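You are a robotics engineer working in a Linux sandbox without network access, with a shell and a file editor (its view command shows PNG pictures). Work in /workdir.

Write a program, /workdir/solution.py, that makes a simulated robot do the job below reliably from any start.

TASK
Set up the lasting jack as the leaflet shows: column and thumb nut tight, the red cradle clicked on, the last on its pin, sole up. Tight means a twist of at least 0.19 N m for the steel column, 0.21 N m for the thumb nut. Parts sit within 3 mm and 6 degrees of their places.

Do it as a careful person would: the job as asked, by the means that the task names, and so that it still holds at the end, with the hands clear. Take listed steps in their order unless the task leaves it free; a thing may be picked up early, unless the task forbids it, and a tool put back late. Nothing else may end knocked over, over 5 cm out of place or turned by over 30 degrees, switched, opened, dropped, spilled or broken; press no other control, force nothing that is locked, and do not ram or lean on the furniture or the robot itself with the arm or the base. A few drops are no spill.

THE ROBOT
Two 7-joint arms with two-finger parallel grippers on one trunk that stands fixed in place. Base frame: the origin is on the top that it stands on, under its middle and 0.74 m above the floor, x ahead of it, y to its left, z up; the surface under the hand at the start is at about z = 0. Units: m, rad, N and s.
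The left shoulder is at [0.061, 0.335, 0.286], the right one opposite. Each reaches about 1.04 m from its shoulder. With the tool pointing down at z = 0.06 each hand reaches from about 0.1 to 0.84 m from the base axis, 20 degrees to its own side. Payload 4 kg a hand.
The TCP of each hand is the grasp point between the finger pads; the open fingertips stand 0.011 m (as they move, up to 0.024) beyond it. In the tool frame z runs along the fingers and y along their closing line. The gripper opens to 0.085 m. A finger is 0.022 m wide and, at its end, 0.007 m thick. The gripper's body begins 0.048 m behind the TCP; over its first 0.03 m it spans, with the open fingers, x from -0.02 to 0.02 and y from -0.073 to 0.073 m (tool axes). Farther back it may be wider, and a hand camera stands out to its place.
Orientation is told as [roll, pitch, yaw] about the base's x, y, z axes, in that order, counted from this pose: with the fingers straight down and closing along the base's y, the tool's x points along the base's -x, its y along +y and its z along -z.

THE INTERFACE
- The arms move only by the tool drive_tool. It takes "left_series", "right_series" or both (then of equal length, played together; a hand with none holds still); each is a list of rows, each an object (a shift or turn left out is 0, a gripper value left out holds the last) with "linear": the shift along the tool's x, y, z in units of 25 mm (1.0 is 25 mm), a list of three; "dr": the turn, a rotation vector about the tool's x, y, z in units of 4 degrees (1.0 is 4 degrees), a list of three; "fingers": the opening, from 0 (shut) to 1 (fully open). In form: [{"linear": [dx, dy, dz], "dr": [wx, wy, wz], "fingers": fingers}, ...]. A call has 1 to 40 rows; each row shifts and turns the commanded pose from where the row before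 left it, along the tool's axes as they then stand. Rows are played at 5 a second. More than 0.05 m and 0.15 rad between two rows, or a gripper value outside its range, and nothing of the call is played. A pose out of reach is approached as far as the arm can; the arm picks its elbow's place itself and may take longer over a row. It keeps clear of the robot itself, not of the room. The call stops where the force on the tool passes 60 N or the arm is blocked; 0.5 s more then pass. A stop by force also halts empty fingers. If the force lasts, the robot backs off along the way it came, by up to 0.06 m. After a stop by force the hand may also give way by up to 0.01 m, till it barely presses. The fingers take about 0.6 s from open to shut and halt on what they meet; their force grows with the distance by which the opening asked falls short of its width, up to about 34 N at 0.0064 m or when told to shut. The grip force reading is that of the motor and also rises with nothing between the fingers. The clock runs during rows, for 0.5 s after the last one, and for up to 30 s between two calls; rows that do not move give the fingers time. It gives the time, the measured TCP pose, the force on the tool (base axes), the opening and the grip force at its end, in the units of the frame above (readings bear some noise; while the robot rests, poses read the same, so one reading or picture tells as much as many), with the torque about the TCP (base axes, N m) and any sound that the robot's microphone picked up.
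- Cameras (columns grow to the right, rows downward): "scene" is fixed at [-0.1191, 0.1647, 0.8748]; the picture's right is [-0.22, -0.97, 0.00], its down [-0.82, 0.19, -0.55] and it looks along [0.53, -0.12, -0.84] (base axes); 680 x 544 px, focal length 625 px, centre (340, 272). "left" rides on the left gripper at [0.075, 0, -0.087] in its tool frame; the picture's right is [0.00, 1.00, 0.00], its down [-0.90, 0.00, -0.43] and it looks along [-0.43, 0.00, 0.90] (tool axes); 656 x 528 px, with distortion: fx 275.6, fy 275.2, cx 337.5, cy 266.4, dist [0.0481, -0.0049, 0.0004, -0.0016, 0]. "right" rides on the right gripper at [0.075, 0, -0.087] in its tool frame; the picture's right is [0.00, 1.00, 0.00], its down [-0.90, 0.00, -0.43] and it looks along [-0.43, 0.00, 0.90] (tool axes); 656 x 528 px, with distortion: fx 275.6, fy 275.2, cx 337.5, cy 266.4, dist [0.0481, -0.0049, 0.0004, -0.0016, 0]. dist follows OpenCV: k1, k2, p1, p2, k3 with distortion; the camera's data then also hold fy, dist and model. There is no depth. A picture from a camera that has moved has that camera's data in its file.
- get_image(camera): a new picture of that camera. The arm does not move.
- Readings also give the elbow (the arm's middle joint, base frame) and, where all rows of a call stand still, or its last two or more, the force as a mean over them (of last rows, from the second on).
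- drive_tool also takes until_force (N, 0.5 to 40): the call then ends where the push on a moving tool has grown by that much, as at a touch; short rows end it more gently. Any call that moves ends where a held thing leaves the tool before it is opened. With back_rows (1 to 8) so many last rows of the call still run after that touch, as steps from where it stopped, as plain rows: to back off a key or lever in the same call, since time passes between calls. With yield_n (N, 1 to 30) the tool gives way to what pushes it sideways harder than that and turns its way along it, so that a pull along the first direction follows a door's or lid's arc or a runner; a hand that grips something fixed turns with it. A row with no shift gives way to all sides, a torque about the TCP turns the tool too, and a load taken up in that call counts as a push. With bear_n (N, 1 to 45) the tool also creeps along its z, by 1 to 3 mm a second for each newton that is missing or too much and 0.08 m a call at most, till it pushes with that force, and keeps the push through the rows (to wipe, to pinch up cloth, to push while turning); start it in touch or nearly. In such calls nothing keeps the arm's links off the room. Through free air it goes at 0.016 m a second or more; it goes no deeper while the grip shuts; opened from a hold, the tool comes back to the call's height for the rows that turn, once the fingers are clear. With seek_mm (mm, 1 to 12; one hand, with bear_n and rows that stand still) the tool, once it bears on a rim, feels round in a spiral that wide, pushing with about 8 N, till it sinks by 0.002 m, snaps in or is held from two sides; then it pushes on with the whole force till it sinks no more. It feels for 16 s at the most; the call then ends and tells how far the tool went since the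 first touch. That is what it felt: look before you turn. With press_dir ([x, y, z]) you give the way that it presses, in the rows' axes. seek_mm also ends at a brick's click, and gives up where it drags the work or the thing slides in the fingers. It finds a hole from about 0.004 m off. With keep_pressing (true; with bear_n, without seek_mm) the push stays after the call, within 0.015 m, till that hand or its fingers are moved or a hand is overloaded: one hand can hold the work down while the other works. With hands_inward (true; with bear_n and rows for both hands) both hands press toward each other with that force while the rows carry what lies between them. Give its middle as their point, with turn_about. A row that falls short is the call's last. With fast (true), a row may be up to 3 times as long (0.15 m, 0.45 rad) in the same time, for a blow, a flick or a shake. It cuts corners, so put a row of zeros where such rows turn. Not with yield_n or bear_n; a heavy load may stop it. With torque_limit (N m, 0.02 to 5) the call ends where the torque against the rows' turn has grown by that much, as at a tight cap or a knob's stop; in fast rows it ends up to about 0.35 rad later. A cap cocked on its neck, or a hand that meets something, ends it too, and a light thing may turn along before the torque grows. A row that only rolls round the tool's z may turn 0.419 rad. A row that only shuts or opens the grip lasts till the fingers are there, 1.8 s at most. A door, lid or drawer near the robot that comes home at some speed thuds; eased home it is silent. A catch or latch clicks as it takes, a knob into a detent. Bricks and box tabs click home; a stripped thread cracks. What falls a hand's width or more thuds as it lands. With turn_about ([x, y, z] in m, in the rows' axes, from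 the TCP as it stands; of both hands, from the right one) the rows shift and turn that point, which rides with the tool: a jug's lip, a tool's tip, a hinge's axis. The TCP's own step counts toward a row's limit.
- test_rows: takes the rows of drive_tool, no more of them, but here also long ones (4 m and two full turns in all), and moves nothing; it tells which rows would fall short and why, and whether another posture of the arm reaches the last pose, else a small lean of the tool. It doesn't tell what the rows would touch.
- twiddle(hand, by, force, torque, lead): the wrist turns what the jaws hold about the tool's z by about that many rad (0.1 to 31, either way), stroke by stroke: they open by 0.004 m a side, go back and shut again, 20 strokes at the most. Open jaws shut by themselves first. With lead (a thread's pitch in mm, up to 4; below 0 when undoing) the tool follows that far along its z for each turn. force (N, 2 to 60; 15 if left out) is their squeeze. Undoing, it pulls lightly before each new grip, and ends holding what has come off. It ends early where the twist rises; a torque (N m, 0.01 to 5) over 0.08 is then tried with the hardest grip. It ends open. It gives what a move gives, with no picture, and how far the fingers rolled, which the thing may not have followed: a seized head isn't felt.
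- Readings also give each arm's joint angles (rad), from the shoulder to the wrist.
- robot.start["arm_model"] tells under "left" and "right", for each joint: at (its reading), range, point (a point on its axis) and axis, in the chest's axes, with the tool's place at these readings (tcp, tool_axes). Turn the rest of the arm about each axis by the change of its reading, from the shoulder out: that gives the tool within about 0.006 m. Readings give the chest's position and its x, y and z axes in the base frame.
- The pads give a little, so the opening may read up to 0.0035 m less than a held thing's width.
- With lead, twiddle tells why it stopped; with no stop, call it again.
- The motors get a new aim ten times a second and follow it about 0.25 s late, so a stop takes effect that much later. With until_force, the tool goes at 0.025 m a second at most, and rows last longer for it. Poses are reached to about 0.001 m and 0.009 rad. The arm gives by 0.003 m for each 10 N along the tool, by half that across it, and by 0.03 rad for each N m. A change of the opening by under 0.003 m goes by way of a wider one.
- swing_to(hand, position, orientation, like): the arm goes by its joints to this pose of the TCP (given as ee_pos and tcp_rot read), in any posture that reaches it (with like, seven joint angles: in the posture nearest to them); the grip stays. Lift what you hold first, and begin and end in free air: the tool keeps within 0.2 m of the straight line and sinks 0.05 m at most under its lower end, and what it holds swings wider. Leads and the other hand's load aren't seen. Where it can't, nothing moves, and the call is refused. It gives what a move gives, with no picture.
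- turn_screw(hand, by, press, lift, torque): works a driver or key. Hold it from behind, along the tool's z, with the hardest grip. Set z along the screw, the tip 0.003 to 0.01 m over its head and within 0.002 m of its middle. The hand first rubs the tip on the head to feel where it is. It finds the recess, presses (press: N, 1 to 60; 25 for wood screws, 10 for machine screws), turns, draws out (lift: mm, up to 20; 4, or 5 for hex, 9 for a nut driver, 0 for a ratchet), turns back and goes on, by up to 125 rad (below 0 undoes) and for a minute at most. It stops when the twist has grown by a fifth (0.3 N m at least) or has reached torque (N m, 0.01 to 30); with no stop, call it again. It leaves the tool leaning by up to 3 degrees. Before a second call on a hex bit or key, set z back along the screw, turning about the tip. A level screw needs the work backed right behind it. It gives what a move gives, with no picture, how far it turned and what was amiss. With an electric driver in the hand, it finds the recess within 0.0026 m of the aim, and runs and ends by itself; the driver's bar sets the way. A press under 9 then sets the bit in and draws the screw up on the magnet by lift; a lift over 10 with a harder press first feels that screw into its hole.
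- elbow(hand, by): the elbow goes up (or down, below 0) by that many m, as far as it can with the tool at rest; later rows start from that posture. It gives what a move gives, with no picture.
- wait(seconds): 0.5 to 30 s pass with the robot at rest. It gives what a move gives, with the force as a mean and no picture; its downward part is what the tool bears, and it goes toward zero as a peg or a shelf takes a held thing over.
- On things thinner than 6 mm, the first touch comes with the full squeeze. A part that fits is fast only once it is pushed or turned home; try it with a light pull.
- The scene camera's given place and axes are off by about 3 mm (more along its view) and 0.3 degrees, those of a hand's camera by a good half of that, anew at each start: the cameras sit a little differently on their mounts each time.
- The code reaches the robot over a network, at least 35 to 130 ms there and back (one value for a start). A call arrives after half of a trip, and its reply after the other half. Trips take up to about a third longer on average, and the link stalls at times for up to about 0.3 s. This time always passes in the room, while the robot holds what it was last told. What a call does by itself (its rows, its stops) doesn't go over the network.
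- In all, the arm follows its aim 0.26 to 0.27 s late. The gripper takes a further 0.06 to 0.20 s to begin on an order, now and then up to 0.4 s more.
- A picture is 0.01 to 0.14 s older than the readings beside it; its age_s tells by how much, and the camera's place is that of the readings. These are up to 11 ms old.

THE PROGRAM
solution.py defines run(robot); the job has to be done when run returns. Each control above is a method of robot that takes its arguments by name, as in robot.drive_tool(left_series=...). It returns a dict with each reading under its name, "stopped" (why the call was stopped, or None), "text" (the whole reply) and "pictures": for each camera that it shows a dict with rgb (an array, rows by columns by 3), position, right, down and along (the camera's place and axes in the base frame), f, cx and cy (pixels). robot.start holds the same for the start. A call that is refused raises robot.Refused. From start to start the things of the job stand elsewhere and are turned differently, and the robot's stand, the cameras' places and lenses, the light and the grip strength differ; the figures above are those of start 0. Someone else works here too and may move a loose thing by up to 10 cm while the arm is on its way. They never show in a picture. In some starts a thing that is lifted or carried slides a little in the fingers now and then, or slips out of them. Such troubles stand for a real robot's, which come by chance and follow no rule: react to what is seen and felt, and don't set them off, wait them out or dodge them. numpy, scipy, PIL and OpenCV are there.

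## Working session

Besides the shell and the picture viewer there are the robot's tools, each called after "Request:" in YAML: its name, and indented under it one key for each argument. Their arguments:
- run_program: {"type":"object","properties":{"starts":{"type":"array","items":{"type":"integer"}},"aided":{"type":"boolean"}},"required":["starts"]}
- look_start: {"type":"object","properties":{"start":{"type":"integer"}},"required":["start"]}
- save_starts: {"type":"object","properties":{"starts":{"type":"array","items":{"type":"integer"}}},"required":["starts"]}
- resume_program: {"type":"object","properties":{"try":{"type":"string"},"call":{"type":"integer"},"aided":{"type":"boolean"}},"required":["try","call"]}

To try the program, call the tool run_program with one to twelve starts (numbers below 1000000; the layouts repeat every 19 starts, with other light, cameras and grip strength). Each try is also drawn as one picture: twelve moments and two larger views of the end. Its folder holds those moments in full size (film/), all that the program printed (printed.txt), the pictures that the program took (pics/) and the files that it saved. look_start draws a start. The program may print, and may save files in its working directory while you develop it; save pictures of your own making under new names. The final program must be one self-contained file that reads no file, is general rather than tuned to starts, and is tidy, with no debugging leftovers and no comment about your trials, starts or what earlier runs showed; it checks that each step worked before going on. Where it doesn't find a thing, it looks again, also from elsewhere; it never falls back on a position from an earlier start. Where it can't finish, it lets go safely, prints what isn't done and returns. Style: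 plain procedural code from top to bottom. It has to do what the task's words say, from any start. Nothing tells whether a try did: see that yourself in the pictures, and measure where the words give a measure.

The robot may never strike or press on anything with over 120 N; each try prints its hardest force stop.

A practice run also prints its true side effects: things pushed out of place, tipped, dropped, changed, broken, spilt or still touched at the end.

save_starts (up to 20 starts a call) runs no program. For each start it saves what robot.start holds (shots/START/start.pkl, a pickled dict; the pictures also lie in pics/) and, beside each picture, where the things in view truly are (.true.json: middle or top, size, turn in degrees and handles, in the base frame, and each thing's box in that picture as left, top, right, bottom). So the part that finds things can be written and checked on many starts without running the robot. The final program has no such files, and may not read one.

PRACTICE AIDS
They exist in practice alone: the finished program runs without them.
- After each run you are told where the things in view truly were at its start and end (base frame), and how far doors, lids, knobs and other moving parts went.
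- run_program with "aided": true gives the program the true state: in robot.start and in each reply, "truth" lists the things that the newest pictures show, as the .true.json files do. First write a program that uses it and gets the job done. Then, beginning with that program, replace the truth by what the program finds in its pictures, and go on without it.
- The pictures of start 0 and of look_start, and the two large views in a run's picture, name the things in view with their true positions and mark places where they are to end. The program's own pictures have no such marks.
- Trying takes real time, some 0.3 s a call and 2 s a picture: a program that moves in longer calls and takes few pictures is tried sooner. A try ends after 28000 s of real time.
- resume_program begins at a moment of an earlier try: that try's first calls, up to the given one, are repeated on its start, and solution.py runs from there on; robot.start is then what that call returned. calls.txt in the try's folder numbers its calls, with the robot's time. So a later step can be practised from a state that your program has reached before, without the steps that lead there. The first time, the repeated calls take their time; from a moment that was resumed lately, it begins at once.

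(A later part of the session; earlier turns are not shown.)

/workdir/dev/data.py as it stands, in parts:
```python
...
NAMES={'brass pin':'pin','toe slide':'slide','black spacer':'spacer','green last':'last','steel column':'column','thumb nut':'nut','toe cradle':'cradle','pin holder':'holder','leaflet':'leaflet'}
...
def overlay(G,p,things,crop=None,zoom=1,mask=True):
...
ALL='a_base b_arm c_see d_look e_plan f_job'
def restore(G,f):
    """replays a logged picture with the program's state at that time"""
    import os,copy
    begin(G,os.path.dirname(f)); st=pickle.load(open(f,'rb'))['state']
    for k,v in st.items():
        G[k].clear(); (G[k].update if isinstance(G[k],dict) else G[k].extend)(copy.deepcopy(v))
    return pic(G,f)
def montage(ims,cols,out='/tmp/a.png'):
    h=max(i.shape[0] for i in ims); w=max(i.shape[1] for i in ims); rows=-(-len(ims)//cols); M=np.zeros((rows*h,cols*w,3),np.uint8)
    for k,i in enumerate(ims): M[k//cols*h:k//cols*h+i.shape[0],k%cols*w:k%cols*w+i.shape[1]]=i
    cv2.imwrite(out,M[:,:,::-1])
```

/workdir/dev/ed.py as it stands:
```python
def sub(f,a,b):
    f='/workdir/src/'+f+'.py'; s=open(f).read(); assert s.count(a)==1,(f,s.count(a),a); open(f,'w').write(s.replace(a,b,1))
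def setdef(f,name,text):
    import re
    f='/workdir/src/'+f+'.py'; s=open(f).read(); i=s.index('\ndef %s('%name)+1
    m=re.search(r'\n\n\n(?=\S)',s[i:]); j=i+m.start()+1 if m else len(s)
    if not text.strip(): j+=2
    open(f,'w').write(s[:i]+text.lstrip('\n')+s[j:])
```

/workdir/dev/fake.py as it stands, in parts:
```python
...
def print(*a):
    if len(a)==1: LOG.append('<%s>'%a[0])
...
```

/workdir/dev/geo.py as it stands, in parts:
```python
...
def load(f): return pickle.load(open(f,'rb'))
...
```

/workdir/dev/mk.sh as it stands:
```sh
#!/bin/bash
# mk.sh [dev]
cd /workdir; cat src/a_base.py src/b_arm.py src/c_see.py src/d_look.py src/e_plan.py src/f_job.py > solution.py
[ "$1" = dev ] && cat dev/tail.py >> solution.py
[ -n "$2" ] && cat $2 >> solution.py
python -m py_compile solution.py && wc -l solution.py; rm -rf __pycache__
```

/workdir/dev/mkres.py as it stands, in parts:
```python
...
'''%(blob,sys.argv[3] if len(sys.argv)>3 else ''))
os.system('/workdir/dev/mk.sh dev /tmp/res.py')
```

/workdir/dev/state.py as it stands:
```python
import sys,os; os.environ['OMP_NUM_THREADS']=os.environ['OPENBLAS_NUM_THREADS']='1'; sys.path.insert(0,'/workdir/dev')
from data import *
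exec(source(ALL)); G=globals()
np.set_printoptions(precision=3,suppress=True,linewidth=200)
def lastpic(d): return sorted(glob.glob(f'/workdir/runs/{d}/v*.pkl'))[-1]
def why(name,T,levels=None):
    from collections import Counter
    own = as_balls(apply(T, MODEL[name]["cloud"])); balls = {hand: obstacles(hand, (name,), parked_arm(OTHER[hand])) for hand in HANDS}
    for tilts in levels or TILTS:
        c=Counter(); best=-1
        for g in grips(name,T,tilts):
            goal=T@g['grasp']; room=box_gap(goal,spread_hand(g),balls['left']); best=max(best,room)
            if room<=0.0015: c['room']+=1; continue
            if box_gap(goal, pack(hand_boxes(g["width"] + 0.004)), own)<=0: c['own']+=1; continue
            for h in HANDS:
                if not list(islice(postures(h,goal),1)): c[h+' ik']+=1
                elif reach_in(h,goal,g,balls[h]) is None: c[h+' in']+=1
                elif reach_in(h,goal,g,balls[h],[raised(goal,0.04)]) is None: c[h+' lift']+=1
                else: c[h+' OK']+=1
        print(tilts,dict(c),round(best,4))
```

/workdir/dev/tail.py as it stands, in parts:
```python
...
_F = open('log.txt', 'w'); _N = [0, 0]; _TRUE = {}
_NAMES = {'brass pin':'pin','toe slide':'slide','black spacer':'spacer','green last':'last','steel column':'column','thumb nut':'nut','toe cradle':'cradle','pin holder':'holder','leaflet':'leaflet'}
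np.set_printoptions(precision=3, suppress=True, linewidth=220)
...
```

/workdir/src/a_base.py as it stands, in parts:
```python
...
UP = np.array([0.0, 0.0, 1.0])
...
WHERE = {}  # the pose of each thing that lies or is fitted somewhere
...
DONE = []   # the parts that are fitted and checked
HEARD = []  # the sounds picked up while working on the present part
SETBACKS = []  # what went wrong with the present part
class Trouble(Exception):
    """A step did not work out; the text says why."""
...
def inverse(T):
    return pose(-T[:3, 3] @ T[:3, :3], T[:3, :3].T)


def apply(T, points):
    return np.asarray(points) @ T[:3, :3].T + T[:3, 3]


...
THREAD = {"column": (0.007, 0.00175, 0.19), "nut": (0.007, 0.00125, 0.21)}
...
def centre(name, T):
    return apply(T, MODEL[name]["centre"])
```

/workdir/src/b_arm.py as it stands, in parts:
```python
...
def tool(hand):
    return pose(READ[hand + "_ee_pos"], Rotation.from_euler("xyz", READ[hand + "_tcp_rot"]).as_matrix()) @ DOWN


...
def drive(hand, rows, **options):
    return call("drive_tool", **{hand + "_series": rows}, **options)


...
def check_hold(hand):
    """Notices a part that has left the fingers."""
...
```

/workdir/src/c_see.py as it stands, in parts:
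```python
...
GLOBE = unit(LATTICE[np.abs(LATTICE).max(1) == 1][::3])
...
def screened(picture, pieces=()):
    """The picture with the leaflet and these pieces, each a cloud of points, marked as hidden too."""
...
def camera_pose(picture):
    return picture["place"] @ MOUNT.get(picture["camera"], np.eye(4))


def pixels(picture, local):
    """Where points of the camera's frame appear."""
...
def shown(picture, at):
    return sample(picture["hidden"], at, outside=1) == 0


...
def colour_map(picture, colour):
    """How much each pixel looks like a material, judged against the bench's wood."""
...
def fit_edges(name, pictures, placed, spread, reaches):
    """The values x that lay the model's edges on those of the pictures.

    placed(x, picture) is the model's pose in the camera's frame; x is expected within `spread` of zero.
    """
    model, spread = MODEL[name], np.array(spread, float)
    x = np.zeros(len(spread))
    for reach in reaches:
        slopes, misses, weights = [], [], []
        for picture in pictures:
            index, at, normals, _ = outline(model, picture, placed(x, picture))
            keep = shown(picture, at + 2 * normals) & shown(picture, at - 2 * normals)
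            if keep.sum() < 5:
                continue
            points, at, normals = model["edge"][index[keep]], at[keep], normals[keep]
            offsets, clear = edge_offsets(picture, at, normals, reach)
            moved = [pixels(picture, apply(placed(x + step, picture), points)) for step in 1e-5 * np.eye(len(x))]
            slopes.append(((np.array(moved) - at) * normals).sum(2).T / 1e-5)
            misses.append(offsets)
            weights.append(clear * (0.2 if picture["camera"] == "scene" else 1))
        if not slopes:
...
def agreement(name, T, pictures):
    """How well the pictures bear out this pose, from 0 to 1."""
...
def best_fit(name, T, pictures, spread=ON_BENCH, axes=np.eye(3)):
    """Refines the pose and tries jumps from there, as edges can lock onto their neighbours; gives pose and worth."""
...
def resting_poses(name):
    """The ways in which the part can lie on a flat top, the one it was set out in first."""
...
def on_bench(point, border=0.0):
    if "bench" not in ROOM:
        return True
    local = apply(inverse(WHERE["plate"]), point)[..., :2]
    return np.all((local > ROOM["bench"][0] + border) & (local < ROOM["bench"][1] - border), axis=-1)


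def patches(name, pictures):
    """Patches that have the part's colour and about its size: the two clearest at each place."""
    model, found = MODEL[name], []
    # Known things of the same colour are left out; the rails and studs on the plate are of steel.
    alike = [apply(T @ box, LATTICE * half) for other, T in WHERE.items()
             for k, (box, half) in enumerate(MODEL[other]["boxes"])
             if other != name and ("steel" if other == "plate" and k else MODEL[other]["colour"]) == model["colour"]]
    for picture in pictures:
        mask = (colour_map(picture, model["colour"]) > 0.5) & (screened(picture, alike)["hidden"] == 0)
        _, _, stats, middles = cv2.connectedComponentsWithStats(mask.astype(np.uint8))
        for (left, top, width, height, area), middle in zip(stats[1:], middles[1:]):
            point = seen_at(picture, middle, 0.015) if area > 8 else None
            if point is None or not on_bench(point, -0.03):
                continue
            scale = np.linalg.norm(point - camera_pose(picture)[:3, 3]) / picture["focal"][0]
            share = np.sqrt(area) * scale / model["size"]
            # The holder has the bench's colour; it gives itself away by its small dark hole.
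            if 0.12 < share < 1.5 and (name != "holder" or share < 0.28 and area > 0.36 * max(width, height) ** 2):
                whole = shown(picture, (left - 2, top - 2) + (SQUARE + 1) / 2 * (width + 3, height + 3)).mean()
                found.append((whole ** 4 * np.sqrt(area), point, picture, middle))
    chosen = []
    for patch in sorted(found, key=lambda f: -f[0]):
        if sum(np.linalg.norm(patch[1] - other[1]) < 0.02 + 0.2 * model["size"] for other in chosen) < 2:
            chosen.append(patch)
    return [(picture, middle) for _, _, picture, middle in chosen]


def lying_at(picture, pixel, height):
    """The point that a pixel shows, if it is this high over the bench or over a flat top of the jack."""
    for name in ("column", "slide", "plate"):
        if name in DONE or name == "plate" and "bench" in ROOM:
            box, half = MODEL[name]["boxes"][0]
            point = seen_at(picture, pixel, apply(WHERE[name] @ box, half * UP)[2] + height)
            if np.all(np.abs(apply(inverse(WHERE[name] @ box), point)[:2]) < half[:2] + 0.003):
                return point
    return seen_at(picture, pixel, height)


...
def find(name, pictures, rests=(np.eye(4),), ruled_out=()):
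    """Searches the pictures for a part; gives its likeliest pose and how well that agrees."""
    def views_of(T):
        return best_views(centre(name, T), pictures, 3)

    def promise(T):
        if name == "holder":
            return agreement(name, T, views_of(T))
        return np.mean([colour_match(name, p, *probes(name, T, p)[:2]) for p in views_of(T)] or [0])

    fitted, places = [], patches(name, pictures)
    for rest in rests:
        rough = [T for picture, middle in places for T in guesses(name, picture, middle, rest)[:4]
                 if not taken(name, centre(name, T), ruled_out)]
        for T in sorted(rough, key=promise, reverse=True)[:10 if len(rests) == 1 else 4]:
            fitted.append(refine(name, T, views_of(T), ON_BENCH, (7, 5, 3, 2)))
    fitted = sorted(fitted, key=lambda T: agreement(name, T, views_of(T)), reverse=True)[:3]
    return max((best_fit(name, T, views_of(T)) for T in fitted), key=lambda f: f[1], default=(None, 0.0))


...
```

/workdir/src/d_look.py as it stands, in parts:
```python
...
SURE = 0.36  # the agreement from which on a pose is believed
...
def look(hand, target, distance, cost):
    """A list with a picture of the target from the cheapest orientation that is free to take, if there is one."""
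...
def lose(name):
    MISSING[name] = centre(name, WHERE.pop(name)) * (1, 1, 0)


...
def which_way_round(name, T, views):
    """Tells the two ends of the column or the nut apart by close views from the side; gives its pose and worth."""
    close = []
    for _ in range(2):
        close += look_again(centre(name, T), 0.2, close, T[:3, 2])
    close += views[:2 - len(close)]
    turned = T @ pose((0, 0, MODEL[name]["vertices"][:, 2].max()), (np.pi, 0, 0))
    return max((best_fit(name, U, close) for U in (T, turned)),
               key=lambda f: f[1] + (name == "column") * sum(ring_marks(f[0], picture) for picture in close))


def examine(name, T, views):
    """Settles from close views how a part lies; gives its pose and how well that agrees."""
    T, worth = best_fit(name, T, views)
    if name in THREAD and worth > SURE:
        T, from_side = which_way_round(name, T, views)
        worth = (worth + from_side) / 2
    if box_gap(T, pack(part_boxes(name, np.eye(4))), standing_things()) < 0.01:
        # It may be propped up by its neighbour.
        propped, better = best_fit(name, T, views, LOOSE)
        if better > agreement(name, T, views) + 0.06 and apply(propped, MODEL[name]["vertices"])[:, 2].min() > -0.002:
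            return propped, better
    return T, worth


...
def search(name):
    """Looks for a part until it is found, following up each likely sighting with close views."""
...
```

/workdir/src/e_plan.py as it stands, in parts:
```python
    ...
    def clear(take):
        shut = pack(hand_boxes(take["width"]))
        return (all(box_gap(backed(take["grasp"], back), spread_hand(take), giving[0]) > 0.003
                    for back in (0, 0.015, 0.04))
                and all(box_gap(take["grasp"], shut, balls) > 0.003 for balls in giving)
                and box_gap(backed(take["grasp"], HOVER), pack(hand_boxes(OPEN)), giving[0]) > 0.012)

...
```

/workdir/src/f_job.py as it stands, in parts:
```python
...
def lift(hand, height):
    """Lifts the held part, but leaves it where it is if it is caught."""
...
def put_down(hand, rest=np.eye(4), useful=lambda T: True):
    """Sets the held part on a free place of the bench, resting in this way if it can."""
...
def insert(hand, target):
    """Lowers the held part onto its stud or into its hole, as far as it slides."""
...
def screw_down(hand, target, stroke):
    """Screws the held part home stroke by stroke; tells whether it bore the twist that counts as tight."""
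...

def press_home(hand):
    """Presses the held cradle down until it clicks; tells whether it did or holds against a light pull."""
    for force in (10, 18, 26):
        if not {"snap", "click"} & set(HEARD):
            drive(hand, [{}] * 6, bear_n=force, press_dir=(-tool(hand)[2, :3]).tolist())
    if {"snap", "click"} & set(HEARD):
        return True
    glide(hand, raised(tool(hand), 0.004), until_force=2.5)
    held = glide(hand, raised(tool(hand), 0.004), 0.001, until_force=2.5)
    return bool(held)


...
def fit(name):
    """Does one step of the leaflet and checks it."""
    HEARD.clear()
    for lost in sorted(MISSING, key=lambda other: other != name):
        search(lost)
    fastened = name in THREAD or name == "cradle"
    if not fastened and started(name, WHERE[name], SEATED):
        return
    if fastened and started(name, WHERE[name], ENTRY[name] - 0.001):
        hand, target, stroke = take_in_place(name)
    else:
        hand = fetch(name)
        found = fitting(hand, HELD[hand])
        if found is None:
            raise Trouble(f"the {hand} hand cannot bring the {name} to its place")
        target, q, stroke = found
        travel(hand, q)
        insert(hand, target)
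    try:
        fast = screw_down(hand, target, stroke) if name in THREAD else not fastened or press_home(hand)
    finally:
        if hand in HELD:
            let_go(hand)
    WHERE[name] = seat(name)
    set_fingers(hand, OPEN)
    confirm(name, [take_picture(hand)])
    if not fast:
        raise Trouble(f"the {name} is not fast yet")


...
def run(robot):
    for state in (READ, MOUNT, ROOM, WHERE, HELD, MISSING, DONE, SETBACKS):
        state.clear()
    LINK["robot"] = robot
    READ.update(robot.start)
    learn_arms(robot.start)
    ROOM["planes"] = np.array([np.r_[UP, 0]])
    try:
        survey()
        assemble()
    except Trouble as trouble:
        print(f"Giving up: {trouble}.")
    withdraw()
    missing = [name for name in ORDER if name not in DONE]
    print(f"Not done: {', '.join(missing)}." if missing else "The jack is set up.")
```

```bash
cd /workdir; cp -r src /tmp/src_v6; grep -ho "heard': '[a-z, ]*'" runs/*/log.txt | sort | uniq -c; cat > /tmp/e.py <<'E'
import sys; sys.path.insert(0,'/workdir/dev')
from ed import *
setdef('f_job','press_home','''
def clicked():
    """Whether the cradle was heard to snap on, and not to pop off since."""
    return [sound for sound in HEARD if sound in ("snap", "click", "pop")][-1:] not in ([], ["pop"])


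def press_home(hand):
    """Presses the held cradle down until it has clicked; if it won't, takes it off for a fresh look."""
    for force in (10, 18, 26):
        drive(hand, [{}] * 6, bear_n=force, press_dir=(-tool(hand)[2, :3]).tolist())
        check_hold(hand)
        if clicked():
            return
    lift(hand, 0.04)
    put_down(hand)
    lose("cradle")
    raise Trouble("the cradle did not click on")
''')
sub('f_job','''    HEARD.clear()
    for lost''','''    for lost''')
sub('f_job','''    try:
        fast = screw_down(hand, target, stroke) if name in THREAD else not fastened or press_home(hand)
''','''    if name == "cradle":
        press_home(hand)
    try:
        tight = name not in THREAD or screw_down(hand, target, stroke)
''')
sub('f_job','''    if not fast:
''','''    if not tight or name == "cradle" and not clicked():
''')
sub('f_job','MISSING, DONE, SETBACKS):','MISSING, DONE, HEARD, SETBACKS):')
sub('a_base','HEARD = []  # the sounds picked up while working on the present part','HEARD = []  # the sounds picked up so far')
sub('c_see','for name in ("column", "slide", "plate"):','for name in ("column", "nut", "slide", "plate"):')
sub('d_look','"""Tells the two ends of the column or the nut apart by close views from the side; gives its pose and worth."""','"""Tells top from bottom by close views from the side; gives the part\'s pose and how well that agrees."""')
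sub('d_look','if name in THREAD and worth > SURE:','if name in ("column", "nut", "cradle") and worth > SURE:')
E
python3 /tmp/e.py; grep -n "search cradle\|examine cradle\|find cradle" runs/035_start59/log.txt | cut -c1-170 | head -20
```

```text
      1 heard': 'pop'
     54 heard': 'snap'
     13 heard': 'thud'
      1 heard': 'thud, thud'
91:< find cradle [118.4 -128.5 0.0] tilt 0.0 yaw -109.9 0.91 | err [0.4 -0.5 0.0] true tilt 0 yaw -110.0 cpu 1.3
1294:> search cradle 
1301:< find cradle [206.1 -63.0 37.8] tilt 180.0 yaw 44.6 0.70 | err [-26.9 -21.0 -37.2] true tilt 0 yaw -134.0 cpu 1.5
1309:< find cradle [231.4 -41.5 48.0] tilt 180.0 yaw 46.5 0.56 | err [-1.6 0.5 -27.0] true tilt 0 yaw -134.0 cpu 2.3
1313:< examine cradle [231.4 -41.5 48.0] tilt 180.0 yaw 46.5 0.56 | err [-1.6 0.5 -27.0] true tilt 0 yaw -134.0 cpu 0.8
1314:< search cradle[231.4 -41.5 48.0] tilt 180.0 yaw 46.5 | err [-1.6 0.5 -27.0] true tilt 0 yaw -134.0 cpu 5.1
1347:> search cradle 
1353:< find cradle [238.8 -37.4 55.0] tilt 90.0 yaw 138.2 0.42 | err [-1.5 -3.6 -9.0] true tilt 0 yaw -134.0 cpu 1.2
1360:< find cradle [250.3 -52.7 48.0] tilt 180.0 yaw 45.7 0.57 | err [17.3 -10.7 -27.0] true tilt 0 yaw -134.0 cpu 2.7
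1364:< examine cradle [239.6 -47.5 64.8] tilt 179.5 yaw 46.2 0.72 | err [6.7 -5.5 -10.2] true tilt 0 yaw -134.0 cpu 0.3
1365:< search cradle[239.6 -47.5 64.8] tilt 179.5 yaw 46.2 | err [6.7 -5.5 -10.2] true tilt 0 yaw -134.0 cpu 4.8
1514:> search cradle 
1520:< find cradle [88.8 68.6 11.0] tilt 90.0 yaw -69.5 0.43 | err [-163.2 37.8 -123.0] true tilt 180 yaw 90.0 cpu 1.3
1527:< find cradle [226.3 32.6 55.0] tilt 90.0 yaw -133.4 0.34 | err [-22.7 10.2 -79.0] true tilt 180 yaw 90.0 cpu 3.0
1531:< examine cradle [240.4 30.5 122.8] tilt 0.0 yaw -90.5 0.69 | err [-0.6 0.5 -0.2] true tilt 180 yaw 90.0 cpu 0.5
1532:< search cradle[240.4 30.5 122.8] tilt 0.0 yaw -90.5 | err [-0.6 0.5 -0.2] true tilt 180 yaw 90.0 cpu 5.3
1662:> search cradle 
1668:< find cradle [145.7 -9.9 11.0] tilt 90.0 yaw -175.1 0.49 | err [-108.2 -36.2 -123.0] true tilt 180 yaw 90.0 cpu 1.3
1675:< find cradle [250.7 24.1 48.0] tilt 180.0 yaw 90.1 0.23 | err [7.7 -2.9 -97.0] true tilt 180 yaw 90.0 cpu 3.3
1683:< find cradle [254.8 24.7 48.0] tilt 180.0 yaw 89.9 0.18 | err [11.8 -2.3 -97.0] true tilt 180 yaw 90.0 cpu 3.7
```

```bash
cd /workdir; cat > /tmp/e.py <<'E'
import sys; sys.path.insert(0,'/workdir/dev')
from ed import *
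sub('c_see','''    for picture in pictures:
        mask = (colour_map(picture, model["colour"]) > 0.5) & (screened(picture, alike)["hidden"] == 0)
        _, _, stats, middles = cv2.connectedComponentsWithStats(mask.astype(np.uint8))
''','''    # Shadows and rims are black too, but thin; they are pared off, as they may join on to the part.
    for picture, thin in product(pictures, (5, 9) if model["colour"] == "black" else (1,)):
        mask = (colour_map(picture, model["colour"]) > 0.5) & (screened(picture, alike)["hidden"] == 0)
        disc = cv2.getStructuringElement(cv2.MORPH_ELLIPSE, (thin, thin))
        mask = cv2.morphologyEx(mask.astype(np.uint8), cv2.MORPH_OPEN, disc)
        _, _, stats, middles = cv2.connectedComponentsWithStats(mask)
''')
E
python3 /tmp/e.py
cat > dev/findtest.py <<'E'
"""findtest.py name run-glob step : single-picture search with the true state removed"""
exec(open('/workdir/dev/state.py').read())
name=sys.argv[1]; step=int(sys.argv[3])
if os.environ.get('OLD'): exec(''.join(open(f"{os.environ['OLD']}/{f}.py").read() for f in ALL.split()))
rests=resting_poses(name); res=[]
for f in sorted(glob.glob('/workdir/runs/'+sys.argv[2]+'/v*.pkl'))[::step]:
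    d=pickle.load(open(f,'rb'))
    if 'bench' not in d['state']['ROOM'] or name in d['state']['DONE'] or d['state']['HELD']: continue
    t=d['truth']; t=t['things'] if isinstance(t,dict) else t
    t=[x for x in t or [] if NAMES.get(x['name'])==name]
    p=restore(G,f); WHERE.pop(name,None)
    vis=False
    if t:
        c=np.array(t[0]['centre']); at=pixels(p,apply(inverse(camera_pose(p)),c+0.012*GLOBE[::6])); dist=np.linalg.norm(c-camera_pose(p)[:3,3]); vis=shown(p,at).mean()>0.9
    T,w=find(name,[p],rests)
    ok=vis and T is not None and np.linalg.norm(centre(name,T)-c)<0.012
    res.append((vis,ok,w,dist if vis else 0,f[14:]))
v=[r for r in res if r[0]]
print('visible',len(v),'found',sum(r[1] for r in v),'found>0.42',sum(r[1] and r[2]>0.42 for r in v),'| false>0.42',sum(not r[1] and r[2]>0.42 for r in res),'false>0.3',sum(not r[1] and r[2]>0.3 for r in res),'of',len(res))
print('missed',[(r[4],round(r[3],2),round(r[2],2)) for r in v if not r[1]][:14])
E
(OLD=/tmp/src_v6 python3 dev/findtest.py spacer 035_start59 1 > /tmp/o1.txt &  python3 dev/findtest.py spacer 035_start59 1 > /tmp/o2.txt; wait); cat /tmp/o1.txt /tmp/o2.txt
```

```text
visible 53 found 9 found>0.42 9 | false>0.42 62 false>0.3 71 of 89
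missed [('035_start59/v015.pkl', np.float64(0.39), np.float64(0.42)), ('035_start59/v027.pkl', np.float64(0.32), np.float64(0.45)), ('035_start59/v028.pkl', np.float64(0.36), np.float64(0.59)), ('035_start59/v029.pkl', np.float64(0.4), np.float64(0.63)), ('035_start59/v031.pkl', np.float64(0.53), np.float64(0.61)), ('035_start59/v032.pkl', np.float64(0.53), np.float64(0.76)), ('035_start59/v035.pkl', np.float64(0.52), np.float64(0.5)), ('035_start59/v036.pkl', np.float64(0.49), np.float64(0.49)), ('035_start59/v037.pkl', np.float64(0.5), np.float64(0.58)), ('035_start59/v043.pkl', np.float64(0.22), np.float64(0.43)), ('035_start59/v044.pkl', np.float64(0.32), np.float64(0.51)), ('035_start59/v045.pkl', np.float64(0.41), np.float64(0.52)), ('035_start59/v046.pkl', np.float64(0.4), np.float64(0.32)), ('035_start59/v048.pkl', np.float64(0.54), np.float64(0.55))]
visible 53 found 43 found>0.42 43 | false>0.42 28 false>0.3 40 of 89
missed [('035_start59/v043.pkl', np.float64(0.22), np.float64(0.34)), ('035_start59/v054.pkl', np.float64(0.5), np.float64(0.61)), ('035_start59/v065.pkl', np.float64(0.37), np.float64(0.61)), ('035_start59/v085.pkl', np.float64(0.23), np.float64(0.47)), ('035_start59/v087.pkl', np.float64(0.41), np.float64(0.74)), ('035_start59/v091.pkl', np.float64(0.42), np.float64(0.66)), ('035_start59/v092.pkl', np.float64(0.42), np.float64(0.54)), ('035_start59/v095.pkl', np.float64(0.53), np.float64(0.79)), ('035_start59/v101.pkl', np.float64(0.21), np.float64(0.77)), ('035_start59/v103.pkl', np.float64(0.21), np.float64(0.51))]
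```

```bash
cd /workdir; cat >> dev/findtest.py <<'E'
if os.environ.get('SHOW'):
    ims=[]
    for r in [r for r in res if not r[1] and r[2]>0.42][:30]:
        p=restore(G,'/workdir/runs/'+r[4]); WHERE.pop(name,None); T,w=find(name,[p],rests)
        im=overlay(G,p,[(name,T)],crop=200).copy(); cv2.putText(im,'%s %.2f %s'%(r[4][-7:-4],w,(centre(name,T)*1000).round().astype(int)),(2,12),0,0.4,(255,255,0)); ims.append(im)
    montage(ims,6)
E
SHOW=1 python3 dev/findtest.py spacer 035_start59 1 | head -1
```

```text
visible 53 found 43 found>0.42 43 | false>0.42 28 false>0.3 40 of 89
```

View /tmp/a.png

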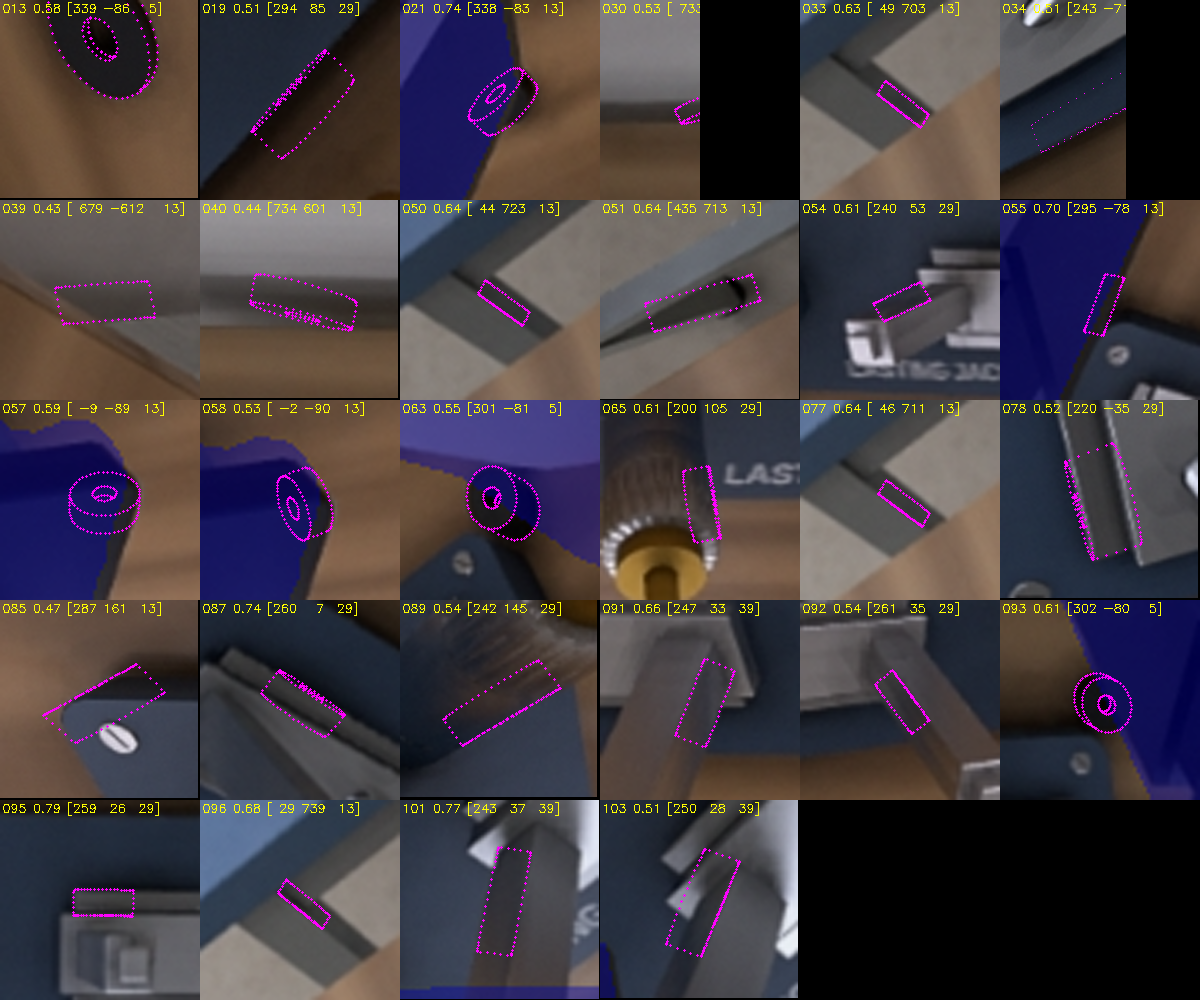

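```bash
cd /workdir; cat > /tmp/e.py <<'E'
import sys; sys.path.insert(0,'/workdir/dev')
from ed import *
sub('c_see','''    fitted, places = [], patches(name, pictures)
''','''    def weighed(T, worth):
        """A spacer on its rim matches any dark strip when seen edge-on, so that counts for less."""
        return worth * (0.7 if name == "spacer" and abs(T[2, 2]) < 0.5 else 1)

    fitted, places = [], patches(name, pictures)
''')
sub('c_see','''    fitted = sorted(fitted, key=lambda T: agreement(name, T, views_of(T)), reverse=True)[:3]
    return max((best_fit(name, T, views_of(T)) for T in fitted), key=lambda f: f[1], default=(None, 0.0))
''','''    fitted = sorted(fitted, key=lambda T: weighed(T, agreement(name, T, views_of(T))), reverse=True)[:3]
    return max((best_fit(name, T, views_of(T)) for T in fitted), key=lambda f: weighed(*f), default=(None, 0.0))
''')
sub('c_see','point is None or not on_bench(point, -0.03)','point is None or not on_bench(point, -0.01)')
sub('d_look','close, T[:3, 2])','close, UP if name == "spacer" else T[:3, 2])')
sub('d_look','''    if name in ("column", "nut", "cradle") and worth > SURE:
        T, from_side = which_way_round(name, T, views)
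        worth = (worth + from_side) / 2
''','''    if worth > SURE and (name in ("column", "nut", "cradle") or name == "spacer" and abs(T[2, 2]) < 0.5):
        T, from_side = which_way_round(name, T, views)
        worth = np.sqrt(worth * from_side)
''')
E
python3 /tmp/e.py
(python3 dev/findtest.py spacer 035_start59 1 > /tmp/o2.txt & (OLD=/tmp/src_v6 python3 dev/findtest.py spacer '035_start6*' 3 > /tmp/o1.txt; python3 dev/findtest.py spacer '035_start6*' 3 >> /tmp/o1.txt); wait); cat /tmp/o2.txt /tmp/o1.txt | sed 's/np.float64//g'
```

```text
visible 53 found 46 found>0.42 46 | false>0.42 22 false>0.3 34 of 89
missed [('035_start59/v043.pkl', (0.22), (0.33)), ('035_start59/v065.pkl', (0.37), (0.61)), ('035_start59/v085.pkl', (0.23), (0.36)), ('035_start59/v091.pkl', (0.42), (0.64)), ('035_start59/v092.pkl', (0.42), (0.5)), ('035_start59/v101.pkl', (0.21), (0.77)), ('035_start59/v103.pkl', (0.21), (0.51))]
visible 26 found 18 found>0.42 18 | false>0.42 27 false>0.3 33 of 52
missed [('035_start60/v024.pkl', (0.39), (0.35)), ('035_start64/v024.pkl', (0.38), (0.41)), ('035_start64/v030.pkl', (0.21), (0.48)), ('035_start65/v027.pkl', (0.21), (0.57)), ('035_start66/v011.pkl', (0.34), (0.67)), ('035_start66/v014.pkl', (0.34), (0.55)), ('035_start67/v024.pkl', (0.3), (0.69)), ('035_start67/v027.pkl', (0.21), (0.57))]
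visible 26 found 21 found>0.42 21 | false>0.42 17 false>0.3 30 of 52
missed [('035_start60/v024.pkl', (0.39), (0.39)), ('035_start64/v024.pkl', (0.38), (0.44)), ('035_start64/v030.pkl', (0.21), (0.35)), ('035_start66/v014.pkl', (0.34), (0.44)), ('035_start67/v027.pkl', (0.21), (0.39))]
```

```bash
cd /workdir; cat > /tmp/t.py <<'E'
exec(open('/workdir/dev/state.py').read())
for d in sorted(glob.glob('/workdir/runs/03[05]_start*'))[int(sys.argv[1])::2]:
    L=open(d+'/log.txt').read(); n=L[:L.index('< calibrate')].count('PIC v')
    ps=[restore(G,d+'/v%03d.pkl'%k) for k in range(n)]
    tr=[x for p in ps for x in (p['truth']['things'] if isinstance(p['truth'],dict) else p['truth'] or []) if x['name']=='black spacer'][-1]
    restore(G,d+'/v%03d.pkl'%n); WHERE.pop('spacer',None); WHERE.pop('holder',None)
    ps=[screened(p) for p in ps]; T,w=find('spacer',ps)
    print(d[-11:],'%.2f'%w,((centre('spacer',T)-tr['centre'])*1000).round(1),re.search(r'< find spacer .* (0\.\d\d)',L).group(1),end=' | ')
E
python3 /tmp/t.py 0 & python3 /tmp/t.py 1; wait
```

```text
030_start22 0.61 [ 0.1  0.9 -0.5] 0.61 | 030_start26 0.72 [ 0.6  1.  -0.5] 0.72 | 030_start42 0.62 [ 0.2 -0.4 -0.5] 0.62 | 030_start46 0.51 [ 1.   0.1 -0.5] 0.51 | 030_start50 0.63 [-0.2  0.6 -0.5] 0.63 | 030_start54 0.68 [ 0.5 -0.1 -0.5] 0.68 | 035_start58 0.63 [ 0.1 -0.5 -0.5] 0.63 | 035_start60 0.67 [ 0.5 -0.8 -0.5] 0.67 | 035_start62 0.61 [ 0.1  0.2 -0.5] 0.61 | 035_start64 0.68 [-0.2 -0.9 -0.5] 0.68 | 035_start66 0.68 [-0.2  0.1 -0.5] 0.68 | 035_start68 0.65 [ 0.4 -0.4 -0.5] 0.65 | 030_start21 0.58 [ 0.6 -0.4 -0.5] 0.58 | 030_start24 0.65 [ 1.2 -0.4 -0.5] 0.65 | 030_start40 0.63 [ 0.7 -0.7 -0.5] 0.63 | 030_start44 0.69 [ 0.8 -0.4 -0.5] 0.69 | 030_start48 0.59 [ 0.8 -0.3 -0.5] 0.59 | 030_start52 0.63 [-0.3  0.2 -0.5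] 0.63 | 035_start57 0.61 [-1.6  0.2 -0.5] 0.61 | 035_start59 0.64 [ 0.6 -0.6 -0.5] 0.64 | 035_start61 0.62 [-0.2  0.7 -0.5] 0.62 | 035_start63 0.68 [ 0.7 -0.4 -0.5] 0.68 | 035_start65 0.63 [ 0.3  0.6 -0.5] 0.63 | 035_start67 0.61 [ 0.6 -0.  -0.5] 0.61 | 
```

```bash
cd /workdir; dev/mk.sh dev; python3 -c "import ast;ast.parse(open('solution.py').read())"; awk 'length>120' src/*
```

```text
2256 solution.py
```

Request:
run_program:
  starts: [69,70,71,72,73,74,75,76,77,78,79,80]
  aided: true

```text
start 69: the program ran to its end; ended at 909 s after 476 calls; force stops 0; side effects: none; picture: runs/036_start69/film.png
truly, at the start (base frame, m): brass pin middle [0.195, 0.14, 0.026], turned 19.0 degrees; toe slide middle [0.172, 0.015, 0.057], turned -38.0 degrees; black spacer middle [0.394, -0.15, 0.005], turned -119.0 degrees; green last middle [0.224, 0.336, 0.033], turned 127.0 degrees; steel column middle [0.358, 0.186, 0.038], turned 84.0 degrees; thumb nut middle [0.32, -0.143, 0.009], turned 131.0 degrees; toe cradle middle [0.249, -0.092, 0.011], turned 95.0 degrees; pin holder middle [0.38, 0.33, 0.008], turned -85.0 degrees; leaflet middle [0.617, 0.056, 0.133], turned -99.0 degrees
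truly, at the end (base frame, m): brass pin middle [0.29, 0.175, 0.097], turned 4.0 degrees; toe slide middle [0.29, 0.044, 0.073], turned -90.0 degrees; black spacer middle [0.29, 0.012, 0.03], turned -134.0 degrees; green last middle [0.291, 0.133, 0.132], turned 0.0 degrees; steel column middle [0.29, 0.175, 0.054], turned 83.0 degrees; thumb nut middle [0.29, 0.012, 0.044], turned 122.0 degrees; toe cradle middle [0.29, 0.079, 0.131], turned 90.0 degrees
The jack is set up.

start 70: the program ran to its end; ended at 1071 s after 506 calls; force stops 0; side effects: none; picture: runs/036_start70/film.png
truly, at the start (base frame, m): brass pin middle [0.753, 0.006, 0.026], turned 78.0 degrees; toe slide middle [0.21, 0.243, 0.057], turned 19.0 degrees; black spacer middle [0.419, 0.184, 0.005], turned 48.0 degrees; green last middle [0.876, 0.007, 0.033], turned 130.0 degrees; steel column middle [0.519, 0.164, 0.038], turned -49.0 degrees; thumb nut middle [0.348, -0.079, 0.009], turned -131.0 degrees; toe cradle middle [0.201, -0.008, 0.011], turned 162.0 degrees; leaflet middle [0.463, -0.286, 0.133], turned 175.0 degrees; pin holder middle [0.68, -0.03, 0.008], turned -175.0 degrees
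truly, at the end (base frame, m): brass pin middle [0.525, 0.06, 0.097], turned -132.0 degrees; toe slide middle [0.394, 0.06, 0.073], turned -180.0 degrees; black spacer middle [0.363, 0.06, 0.03], turned -1.0 degrees; green last middle [0.483, 0.059, 0.132], turned -90.0 degrees; steel column middle [0.525, 0.06, 0.054], turned -62.0 degrees; thumb nut middle [0.362, 0.06, 0.044], turned 165.0 degrees; toe cradle middle [0.429, 0.06, 0.131], turned 180.0 degrees
Setback: the fingers closed to 0 mm, which is not the nut.
Setback: the last slipped out of the fingers.
The jack is set up.

start 71: the program ran to its end; ended at 816 s after 387 calls; force stops 0; side effects: none; picture: runs/036_start71/film.png
truly, at the start (base frame, m): brass pin middle [0.233, 0.047, 0.026], turned 12.0 degrees; toe slide middle [0.252, -0.47, 0.057], turned -83.0 degrees; black spacer middle [0.309, -0.057, 0.005], turned -169.0 degrees; green last middle [-0.004, 0.17, 0.033], turned -168.0 degrees; steel column middle [0.211, 0.125, 0.038], turned -60.0 degrees; thumb nut middle [0.199, -0.154, 0.009], turned 140.0 degrees; toe cradle middle [0.082, -0.193, 0.011], turned -160.0 degrees; leaflet middle [0.479, 0.066, 0.133], turned -98.0 degrees; pin holder middle [0.23, 0.23, 0.008], turned -85.0 degrees
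truly, at the end (base frame, m): brass pin middle [0.14, 0.075, 0.097], turned 27.0 degrees; toe slide middle [0.14, -0.056, 0.073], turned -90.0 degrees; black spacer middle [0.14, -0.087, 0.03], turned -170.0 degrees; green last middle [0.139, 0.032, 0.132], turned -2.0 degrees; steel column middle [0.14, 0.075, 0.054], turned -60.0 degrees; thumb nut middle [0.14, -0.088, 0.044], turned 149.0 degrees; toe cradle middle [0.14, -0.021, 0.131], turned -90.0 degrees
The jack is set up.

start 72: the program ran to its end; ended at 1302 s after 613 calls; force stops 0; side effects: none; picture: runs/036_start72/film.png
truly, at the start (base frame, m): brass pin middle [0.402, 0.247, 0.026], turned -31.0 degrees; toe slide middle [0.212, 0.0, 0.057], turned -166.0 degrees; black spacer middle [0.144, -0.227, 0.005], turned 133.0 degrees; green last middle [0.275, 0.593, 0.033], turned 174.0 degrees; steel column middle [0.276, 0.348, 0.038], turned -103.0 degrees; thumb nut middle [0.412, 0.081, 0.009], turned 169.0 degrees; toe cradle middle [0.317, -0.176, 0.011], turned -58.0 degrees; pin holder middle [0.38, 0.43, 0.008], turned -85.0 degrees; leaflet middle [0.628, 0.142, 0.133], turned -88.0 degrees
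truly, at the end (base frame, m): brass pin middle [0.29, 0.275, 0.097], turned 176.0 degrees; toe slide middle [0.29, 0.143, 0.073], turned -90.0 degrees; black spacer middle [0.289, 0.112, 0.03], turned 178.0 degrees; green last middle [0.29, 0.233, 0.132], turned 0.0 degrees; steel column middle [0.29, 0.275, 0.054], turned 63.0 degrees; thumb nut middle [0.29, 0.112, 0.044], turned 138.0 degrees; toe cradle middle [0.29, 0.178, 0.131], turned -90.0 degrees
Setback: the column slipped out of the fingers.
Setback: the column slipped out of the fingers.
Setback: the pin slipped out of the fingers.
Setback: the pin slipped out of the fingers.
Setback: the nut slipped out of the fingers.
The jack is set up.

start 73: the program ran to its end; ended at 1217 s after 543 calls; force stops 0; side effects: none; picture: runs/036_start73/film.png
truly, at the start (base frame, m): brass pin middle [0.352, 0.26, 0.026], turned 29.0 degrees; toe slide middle [0.344, -0.12, 0.057], turned 5.0 degrees; black spacer middle [0.466, 0.026, 0.005], turned -38.0 degrees; green last middle [0.25, 0.368, 0.033], turned -12.0 degrees; steel column middle [0.372, 0.154, 0.038], turned -46.0 degrees; thumb nut middle [0.409, 0.093, 0.009], turned -100.0 degrees; toe cradle middle [0.305, -0.216, 0.011], turned 161.0 degrees; pin holder middle [0.38, 0.33, 0.008], turned -85.0 degrees; leaflet middle [0.629, 0.211, 0.133], turned -88.0 degrees
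truly, at the end (base frame, m): brass pin middle [0.29, 0.175, 0.097], turned -60.0 degrees; toe slide middle [0.29, 0.043, 0.073], turned -90.0 degrees; black spacer middle [0.29, 0.011, 0.03], turned -8.0 degrees; green last middle [0.292, 0.133, 0.132], turned 1.0 degrees; steel column middle [0.29, 0.175, 0.054], turned -44.0 degrees; thumb nut middle [0.29, 0.012, 0.044], turned -44.0 degrees; toe cradle middle [0.29, 0.078, 0.131], turned -90.0 degrees
Setback: the pin slipped out of the fingers.
Setback: the pin slipped out of the fingers.
Setback: the slide did not lie as expected.
Setback: the cradle slipped out of the fingers.
The jack is set up.

start 74: the program ran to its end; ended at 869 s after 421 calls; force stops 0; side effects: none; picture: runs/036_start74/film.png
truly, at the start (base frame, m): brass pin middle [0.42, 0.129, 0.026], turned -83.0 degrees; toe slide middle [0.422, -0.156, 0.057], turned 162.0 degrees; black spacer middle [0.127, 0.024, 0.005], turned 130.0 degrees; green last middle [0.129, 0.157, 0.033], turned 121.0 degrees; steel column middle [0.456, 0.227, 0.038], turned -80.0 degrees; thumb nut middle [0.373, 0.049, 0.009], turned 131.0 degrees; toe cradle middle [0.295, -0.294, 0.011], turned 123.0 degrees; pin holder middle [0.38, 0.33, 0.008], turned -85.0 degrees; leaflet middle [0.625, 0.197, 0.133], turned -81.0 degrees
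truly, at the end (base frame, m): brass pin middle [0.29, 0.175, 0.097], turned -67.0 degrees; toe slide middle [0.29, 0.044, 0.073], turned -90.0 degrees; black spacer middle [0.29, 0.012, 0.03], turned 71.0 degrees; green last middle [0.29, 0.133, 0.132], turned 0.0 degrees; steel column middle [0.29, 0.175, 0.054], turned -63.0 degrees; thumb nut middle [0.29, 0.012, 0.044], turned -133.0 degrees; toe cradle middle [0.29, 0.079, 0.131], turned 90.0 degrees
The jack is set up.

start 75: the program ran to its end; ended at 1000 s after 497 calls; force stops 0; side effects: none; picture: runs/036_start75/film.png
truly, at the start (base frame, m): brass pin middle [0.299, -0.094, 0.026], turned 35.0 degrees; toe slide middle [0.662, -0.186, 0.057], turned -89.0 degrees; black spacer middle [0.602, 0.077, 0.005], turned 111.0 degrees; green last middle [0.189, -0.171, 0.033], turned 154.0 degrees; steel column middle [0.513, 0.088, 0.038], turned 132.0 degrees; thumb nut middle [0.44, -0.152, 0.009], turned -124.0 degrees; toe cradle middle [0.869, -0.057, 0.011], turned -23.0 degrees; leaflet middle [0.553, 0.268, 0.133], turned -2.0 degrees; pin holder middle [0.22, 0.03, 0.008], turned 5.0 degrees
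truly, at the end (base frame, m): brass pin middle [0.375, -0.06, 0.097], turned 35.0 degrees; toe slide middle [0.506, -0.06, 0.073], turned 0.0 degrees; black spacer middle [0.538, -0.06, 0.03], turned 66.0 degrees; green last middle [0.417, -0.059, 0.132], turned 91.0 degrees; steel column middle [0.375, -0.06, 0.054], turned -165.0 degrees; thumb nut middle [0.538, -0.06, 0.044], turned -42.0 degrees; toe cradle middle [0.471, -0.06, 0.131], turned 0.0 degrees
The jack is set up.

start 76: the program ran to its end; ended at 869 s after 417 calls; force stops 0; side effects: none; picture: runs/036_start76/film.png
truly, at the start (base frame, m): brass pin middle [0.626, 0.162, 0.026], turned -67.0 degrees; toe slide middle [0.116, 0.174, 0.057], turned -100.0 degrees; black spacer middle [0.183, 0.194, 0.005], turned -64.0 degrees; green last middle [0.545, 0.282, 0.033], turned -95.0 degrees; steel column middle [0.538, -0.014, 0.038], turned 78.0 degrees; thumb nut middle [0.118, -0.022, 0.009], turned 37.0 degrees; toe cradle middle [0.322, 0.214, 0.011], turned 18.0 degrees; leaflet middle [0.413, -0.276, 0.133], turned -170.0 degrees
truly, at the end (base frame, m): brass pin middle [0.525, 0.06, 0.097], turned -82.0 degrees; toe slide middle [0.394, 0.06, 0.073], turned -180.0 degrees; black spacer middle [0.362, 0.06, 0.03], turned -49.0 degrees; green last middle [0.483, 0.059, 0.132], turned -90.0 degrees; steel column middle [0.525, 0.06, 0.054], turned 81.0 degrees; thumb nut middle [0.362, 0.06, 0.044], turned 103.0 degrees; toe cradle middle [0.429, 0.06, 0.131], turned 0.0 degrees
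Setback: the last did not lie as expected.
The jack is set up.

start 77: the program ran to its end; ended at 964 s after 474 calls; force stops 0; side effects: none; picture: runs/036_start77/film.png
truly, at the start (base frame, m): brass pin middle [0.301, 0.191, 0.026], turned -93.0 degrees; toe slide middle [0.391, -0.225, 0.057], turned 69.0 degrees; black spacer middle [0.198, -0.083, 0.005], turned 63.0 degrees; green last middle [0.158, 0.096, 0.033], turned 138.0 degrees; steel column middle [0.15, 0.294, 0.038], turned 25.0 degrees; thumb nut middle [0.409, -0.021, 0.009], turned -84.0 degrees; toe cradle middle [0.251, -0.186, 0.011], turned 144.0 degrees; leaflet middle [0.619, -0.024, 0.133], turned -94.0 degrees; pin holder middle [0.38, 0.23, 0.008], turned -85.0 degrees
truly, at the end (base frame, m): brass pin middle [0.29, 0.075, 0.097], turned -92.0 degrees; toe slide middle [0.29, -0.058, 0.073], turned -90.0 degrees; black spacer middle [0.29, -0.088, 0.03], turned 18.0 degrees; green last middle [0.291, 0.033, 0.132], turned 0.0 degrees; steel column middle [0.29, 0.075, 0.054], turned 75.0 degrees; thumb nut middle [0.29, -0.088, 0.044], turned -104.0 degrees; toe cradle middle [0.29, -0.023, 0.131], turned 90.0 degrees
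The jack is set up.

start 78: the program ran to its end; ended at 1377 s after 631 calls; force stops 0; side effects: none; picture: runs/036_start78/film.png
truly, at the start (base frame, m): brass pin middle [0.334, 0.075, 0.026], turned -16.0 degrees; toe slide middle [0.343, -0.265, 0.057], turned 62.0 degrees; black spacer middle [0.339, -0.088, 0.005], turned 170.0 degrees; green last middle [0.161, 0.256, 0.033], turned -178.0 degrees; steel column middle [0.307, 0.193, 0.038], turned -177.0 degrees; thumb nut middle [0.023, -0.214, 0.009], turned 28.0 degrees; toe cradle middle [0.118, -0.128, 0.011], turned -110.0 degrees; leaflet middle [0.518, 0.069, 0.133], turned -82.0 degrees; pin holder middle [0.33, 0.28, 0.008], turned -85.0 degrees
truly, at the end (base frame, m): brass pin middle [0.24, 0.125, 0.097], turned -1.0 degrees; toe slide middle [0.24, -0.007, 0.073], turned -90.0 degrees; black spacer middle [0.239, -0.038, 0.03], turned -146.0 degrees; green last middle [0.24, 0.083, 0.132], turned 0.0 degrees; steel column middle [0.24, 0.125, 0.054], turned -34.0 degrees; thumb nut middle [0.24, -0.038, 0.044], turned 53.0 degrees; toe cradle middle [0.24, 0.028, 0.131], turned -90.0 degrees
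Setback: the column slipped out of the fingers.
Setback: the column slipped out of the fingers.
Setback: the slide slipped out of the fingers.
Setback: the nut slipped out of the fingers.
Setback: the last slipped out of the fingers.
The jack is set up.

start 79: the program ran to its end; ended at 822 s after 401 calls; force stops 0; side effects: none; picture: runs/036_start79/film.png
truly, at the start (base frame, m): brass pin middle [0.376, 0.313, 0.026], turned 63.0 degrees; black spacer middle [0.426, -0.335, 0.005], turned -105.0 degrees; green last middle [0.252, 0.272, 0.033], turned 157.0 degrees; steel column middle [0.378, 0.059, 0.038], turned -141.0 degrees; thumb nut middle [0.373, -0.062, 0.009], turned 156.0 degrees; toe cradle middle [0.373, -0.145, 0.011], turned 171.0 degrees; pin holder middle [0.38, 0.23, 0.008], turned -85.0 degrees; leaflet middle [0.586, 0.032, 0.133], turned -89.0 degrees
truly, at the end (base frame, m): brass pin middle [0.29, 0.075, 0.097], turned 18.0 degrees; toe slide middle [0.29, -0.057, 0.073], turned -90.0 degrees; black spacer middle [0.29, -0.088, 0.03], turned -84.0 degrees; green last middle [0.291, 0.033, 0.132], turned 0.0 degrees; steel column middle [0.29, 0.075, 0.054], turned -123.0 degrees; thumb nut middle [0.29, -0.088, 0.044], turned 77.0 degrees; toe cradle middle [0.29, -0.022, 0.131], turned -90.0 degrees
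Setback: the fingers closed to 0 mm, which is not the spacer.
The jack is set up.

start 80: the program ran to its end; ended at 860 s after 420 calls; force stops 0; side effects: none; picture: runs/036_start80/film.png
truly, at the start (base frame, m): brass pin middle [0.078, 0.082, 0.026], turned 119.0 degrees; toe slide middle [0.269, -0.095, 0.057], turned 0.0 degrees; black spacer middle [0.359, -0.276, 0.005], turned -64.0 degrees; green last middle [0.264, 0.462, 0.033], turned 0.0 degrees; steel column middle [0.264, 0.2, 0.038], turned 78.0 degrees; thumb nut middle [0.156, 0.045, 0.009], turned -87.0 degrees; toe cradle middle [0.393, -0.15, 0.011], turned 133.0 degrees; leaflet middle [0.561, 0.001, 0.133], turned -93.0 degrees; pin holder middle [0.33, 0.28, 0.008], turned -85.0 degrees
truly, at the end (base frame, m): brass pin middle [0.24, 0.125, 0.097], turned 104.0 degrees; toe slide middle [0.24, -0.007, 0.073], turned -90.0 degrees; black spacer middle [0.241, -0.038, 0.03], turned -49.0 degrees; green last middle [0.242, 0.083, 0.132], turned 1.0 degrees; steel column middle [0.24, 0.125, 0.054], turned 82.0 degrees; thumb nut middle [0.24, -0.038, 0.044], turned -138.0 degrees; toe cradle middle [0.24, 0.028, 0.131], turned 90.0 degrees
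The jack is set up.
```

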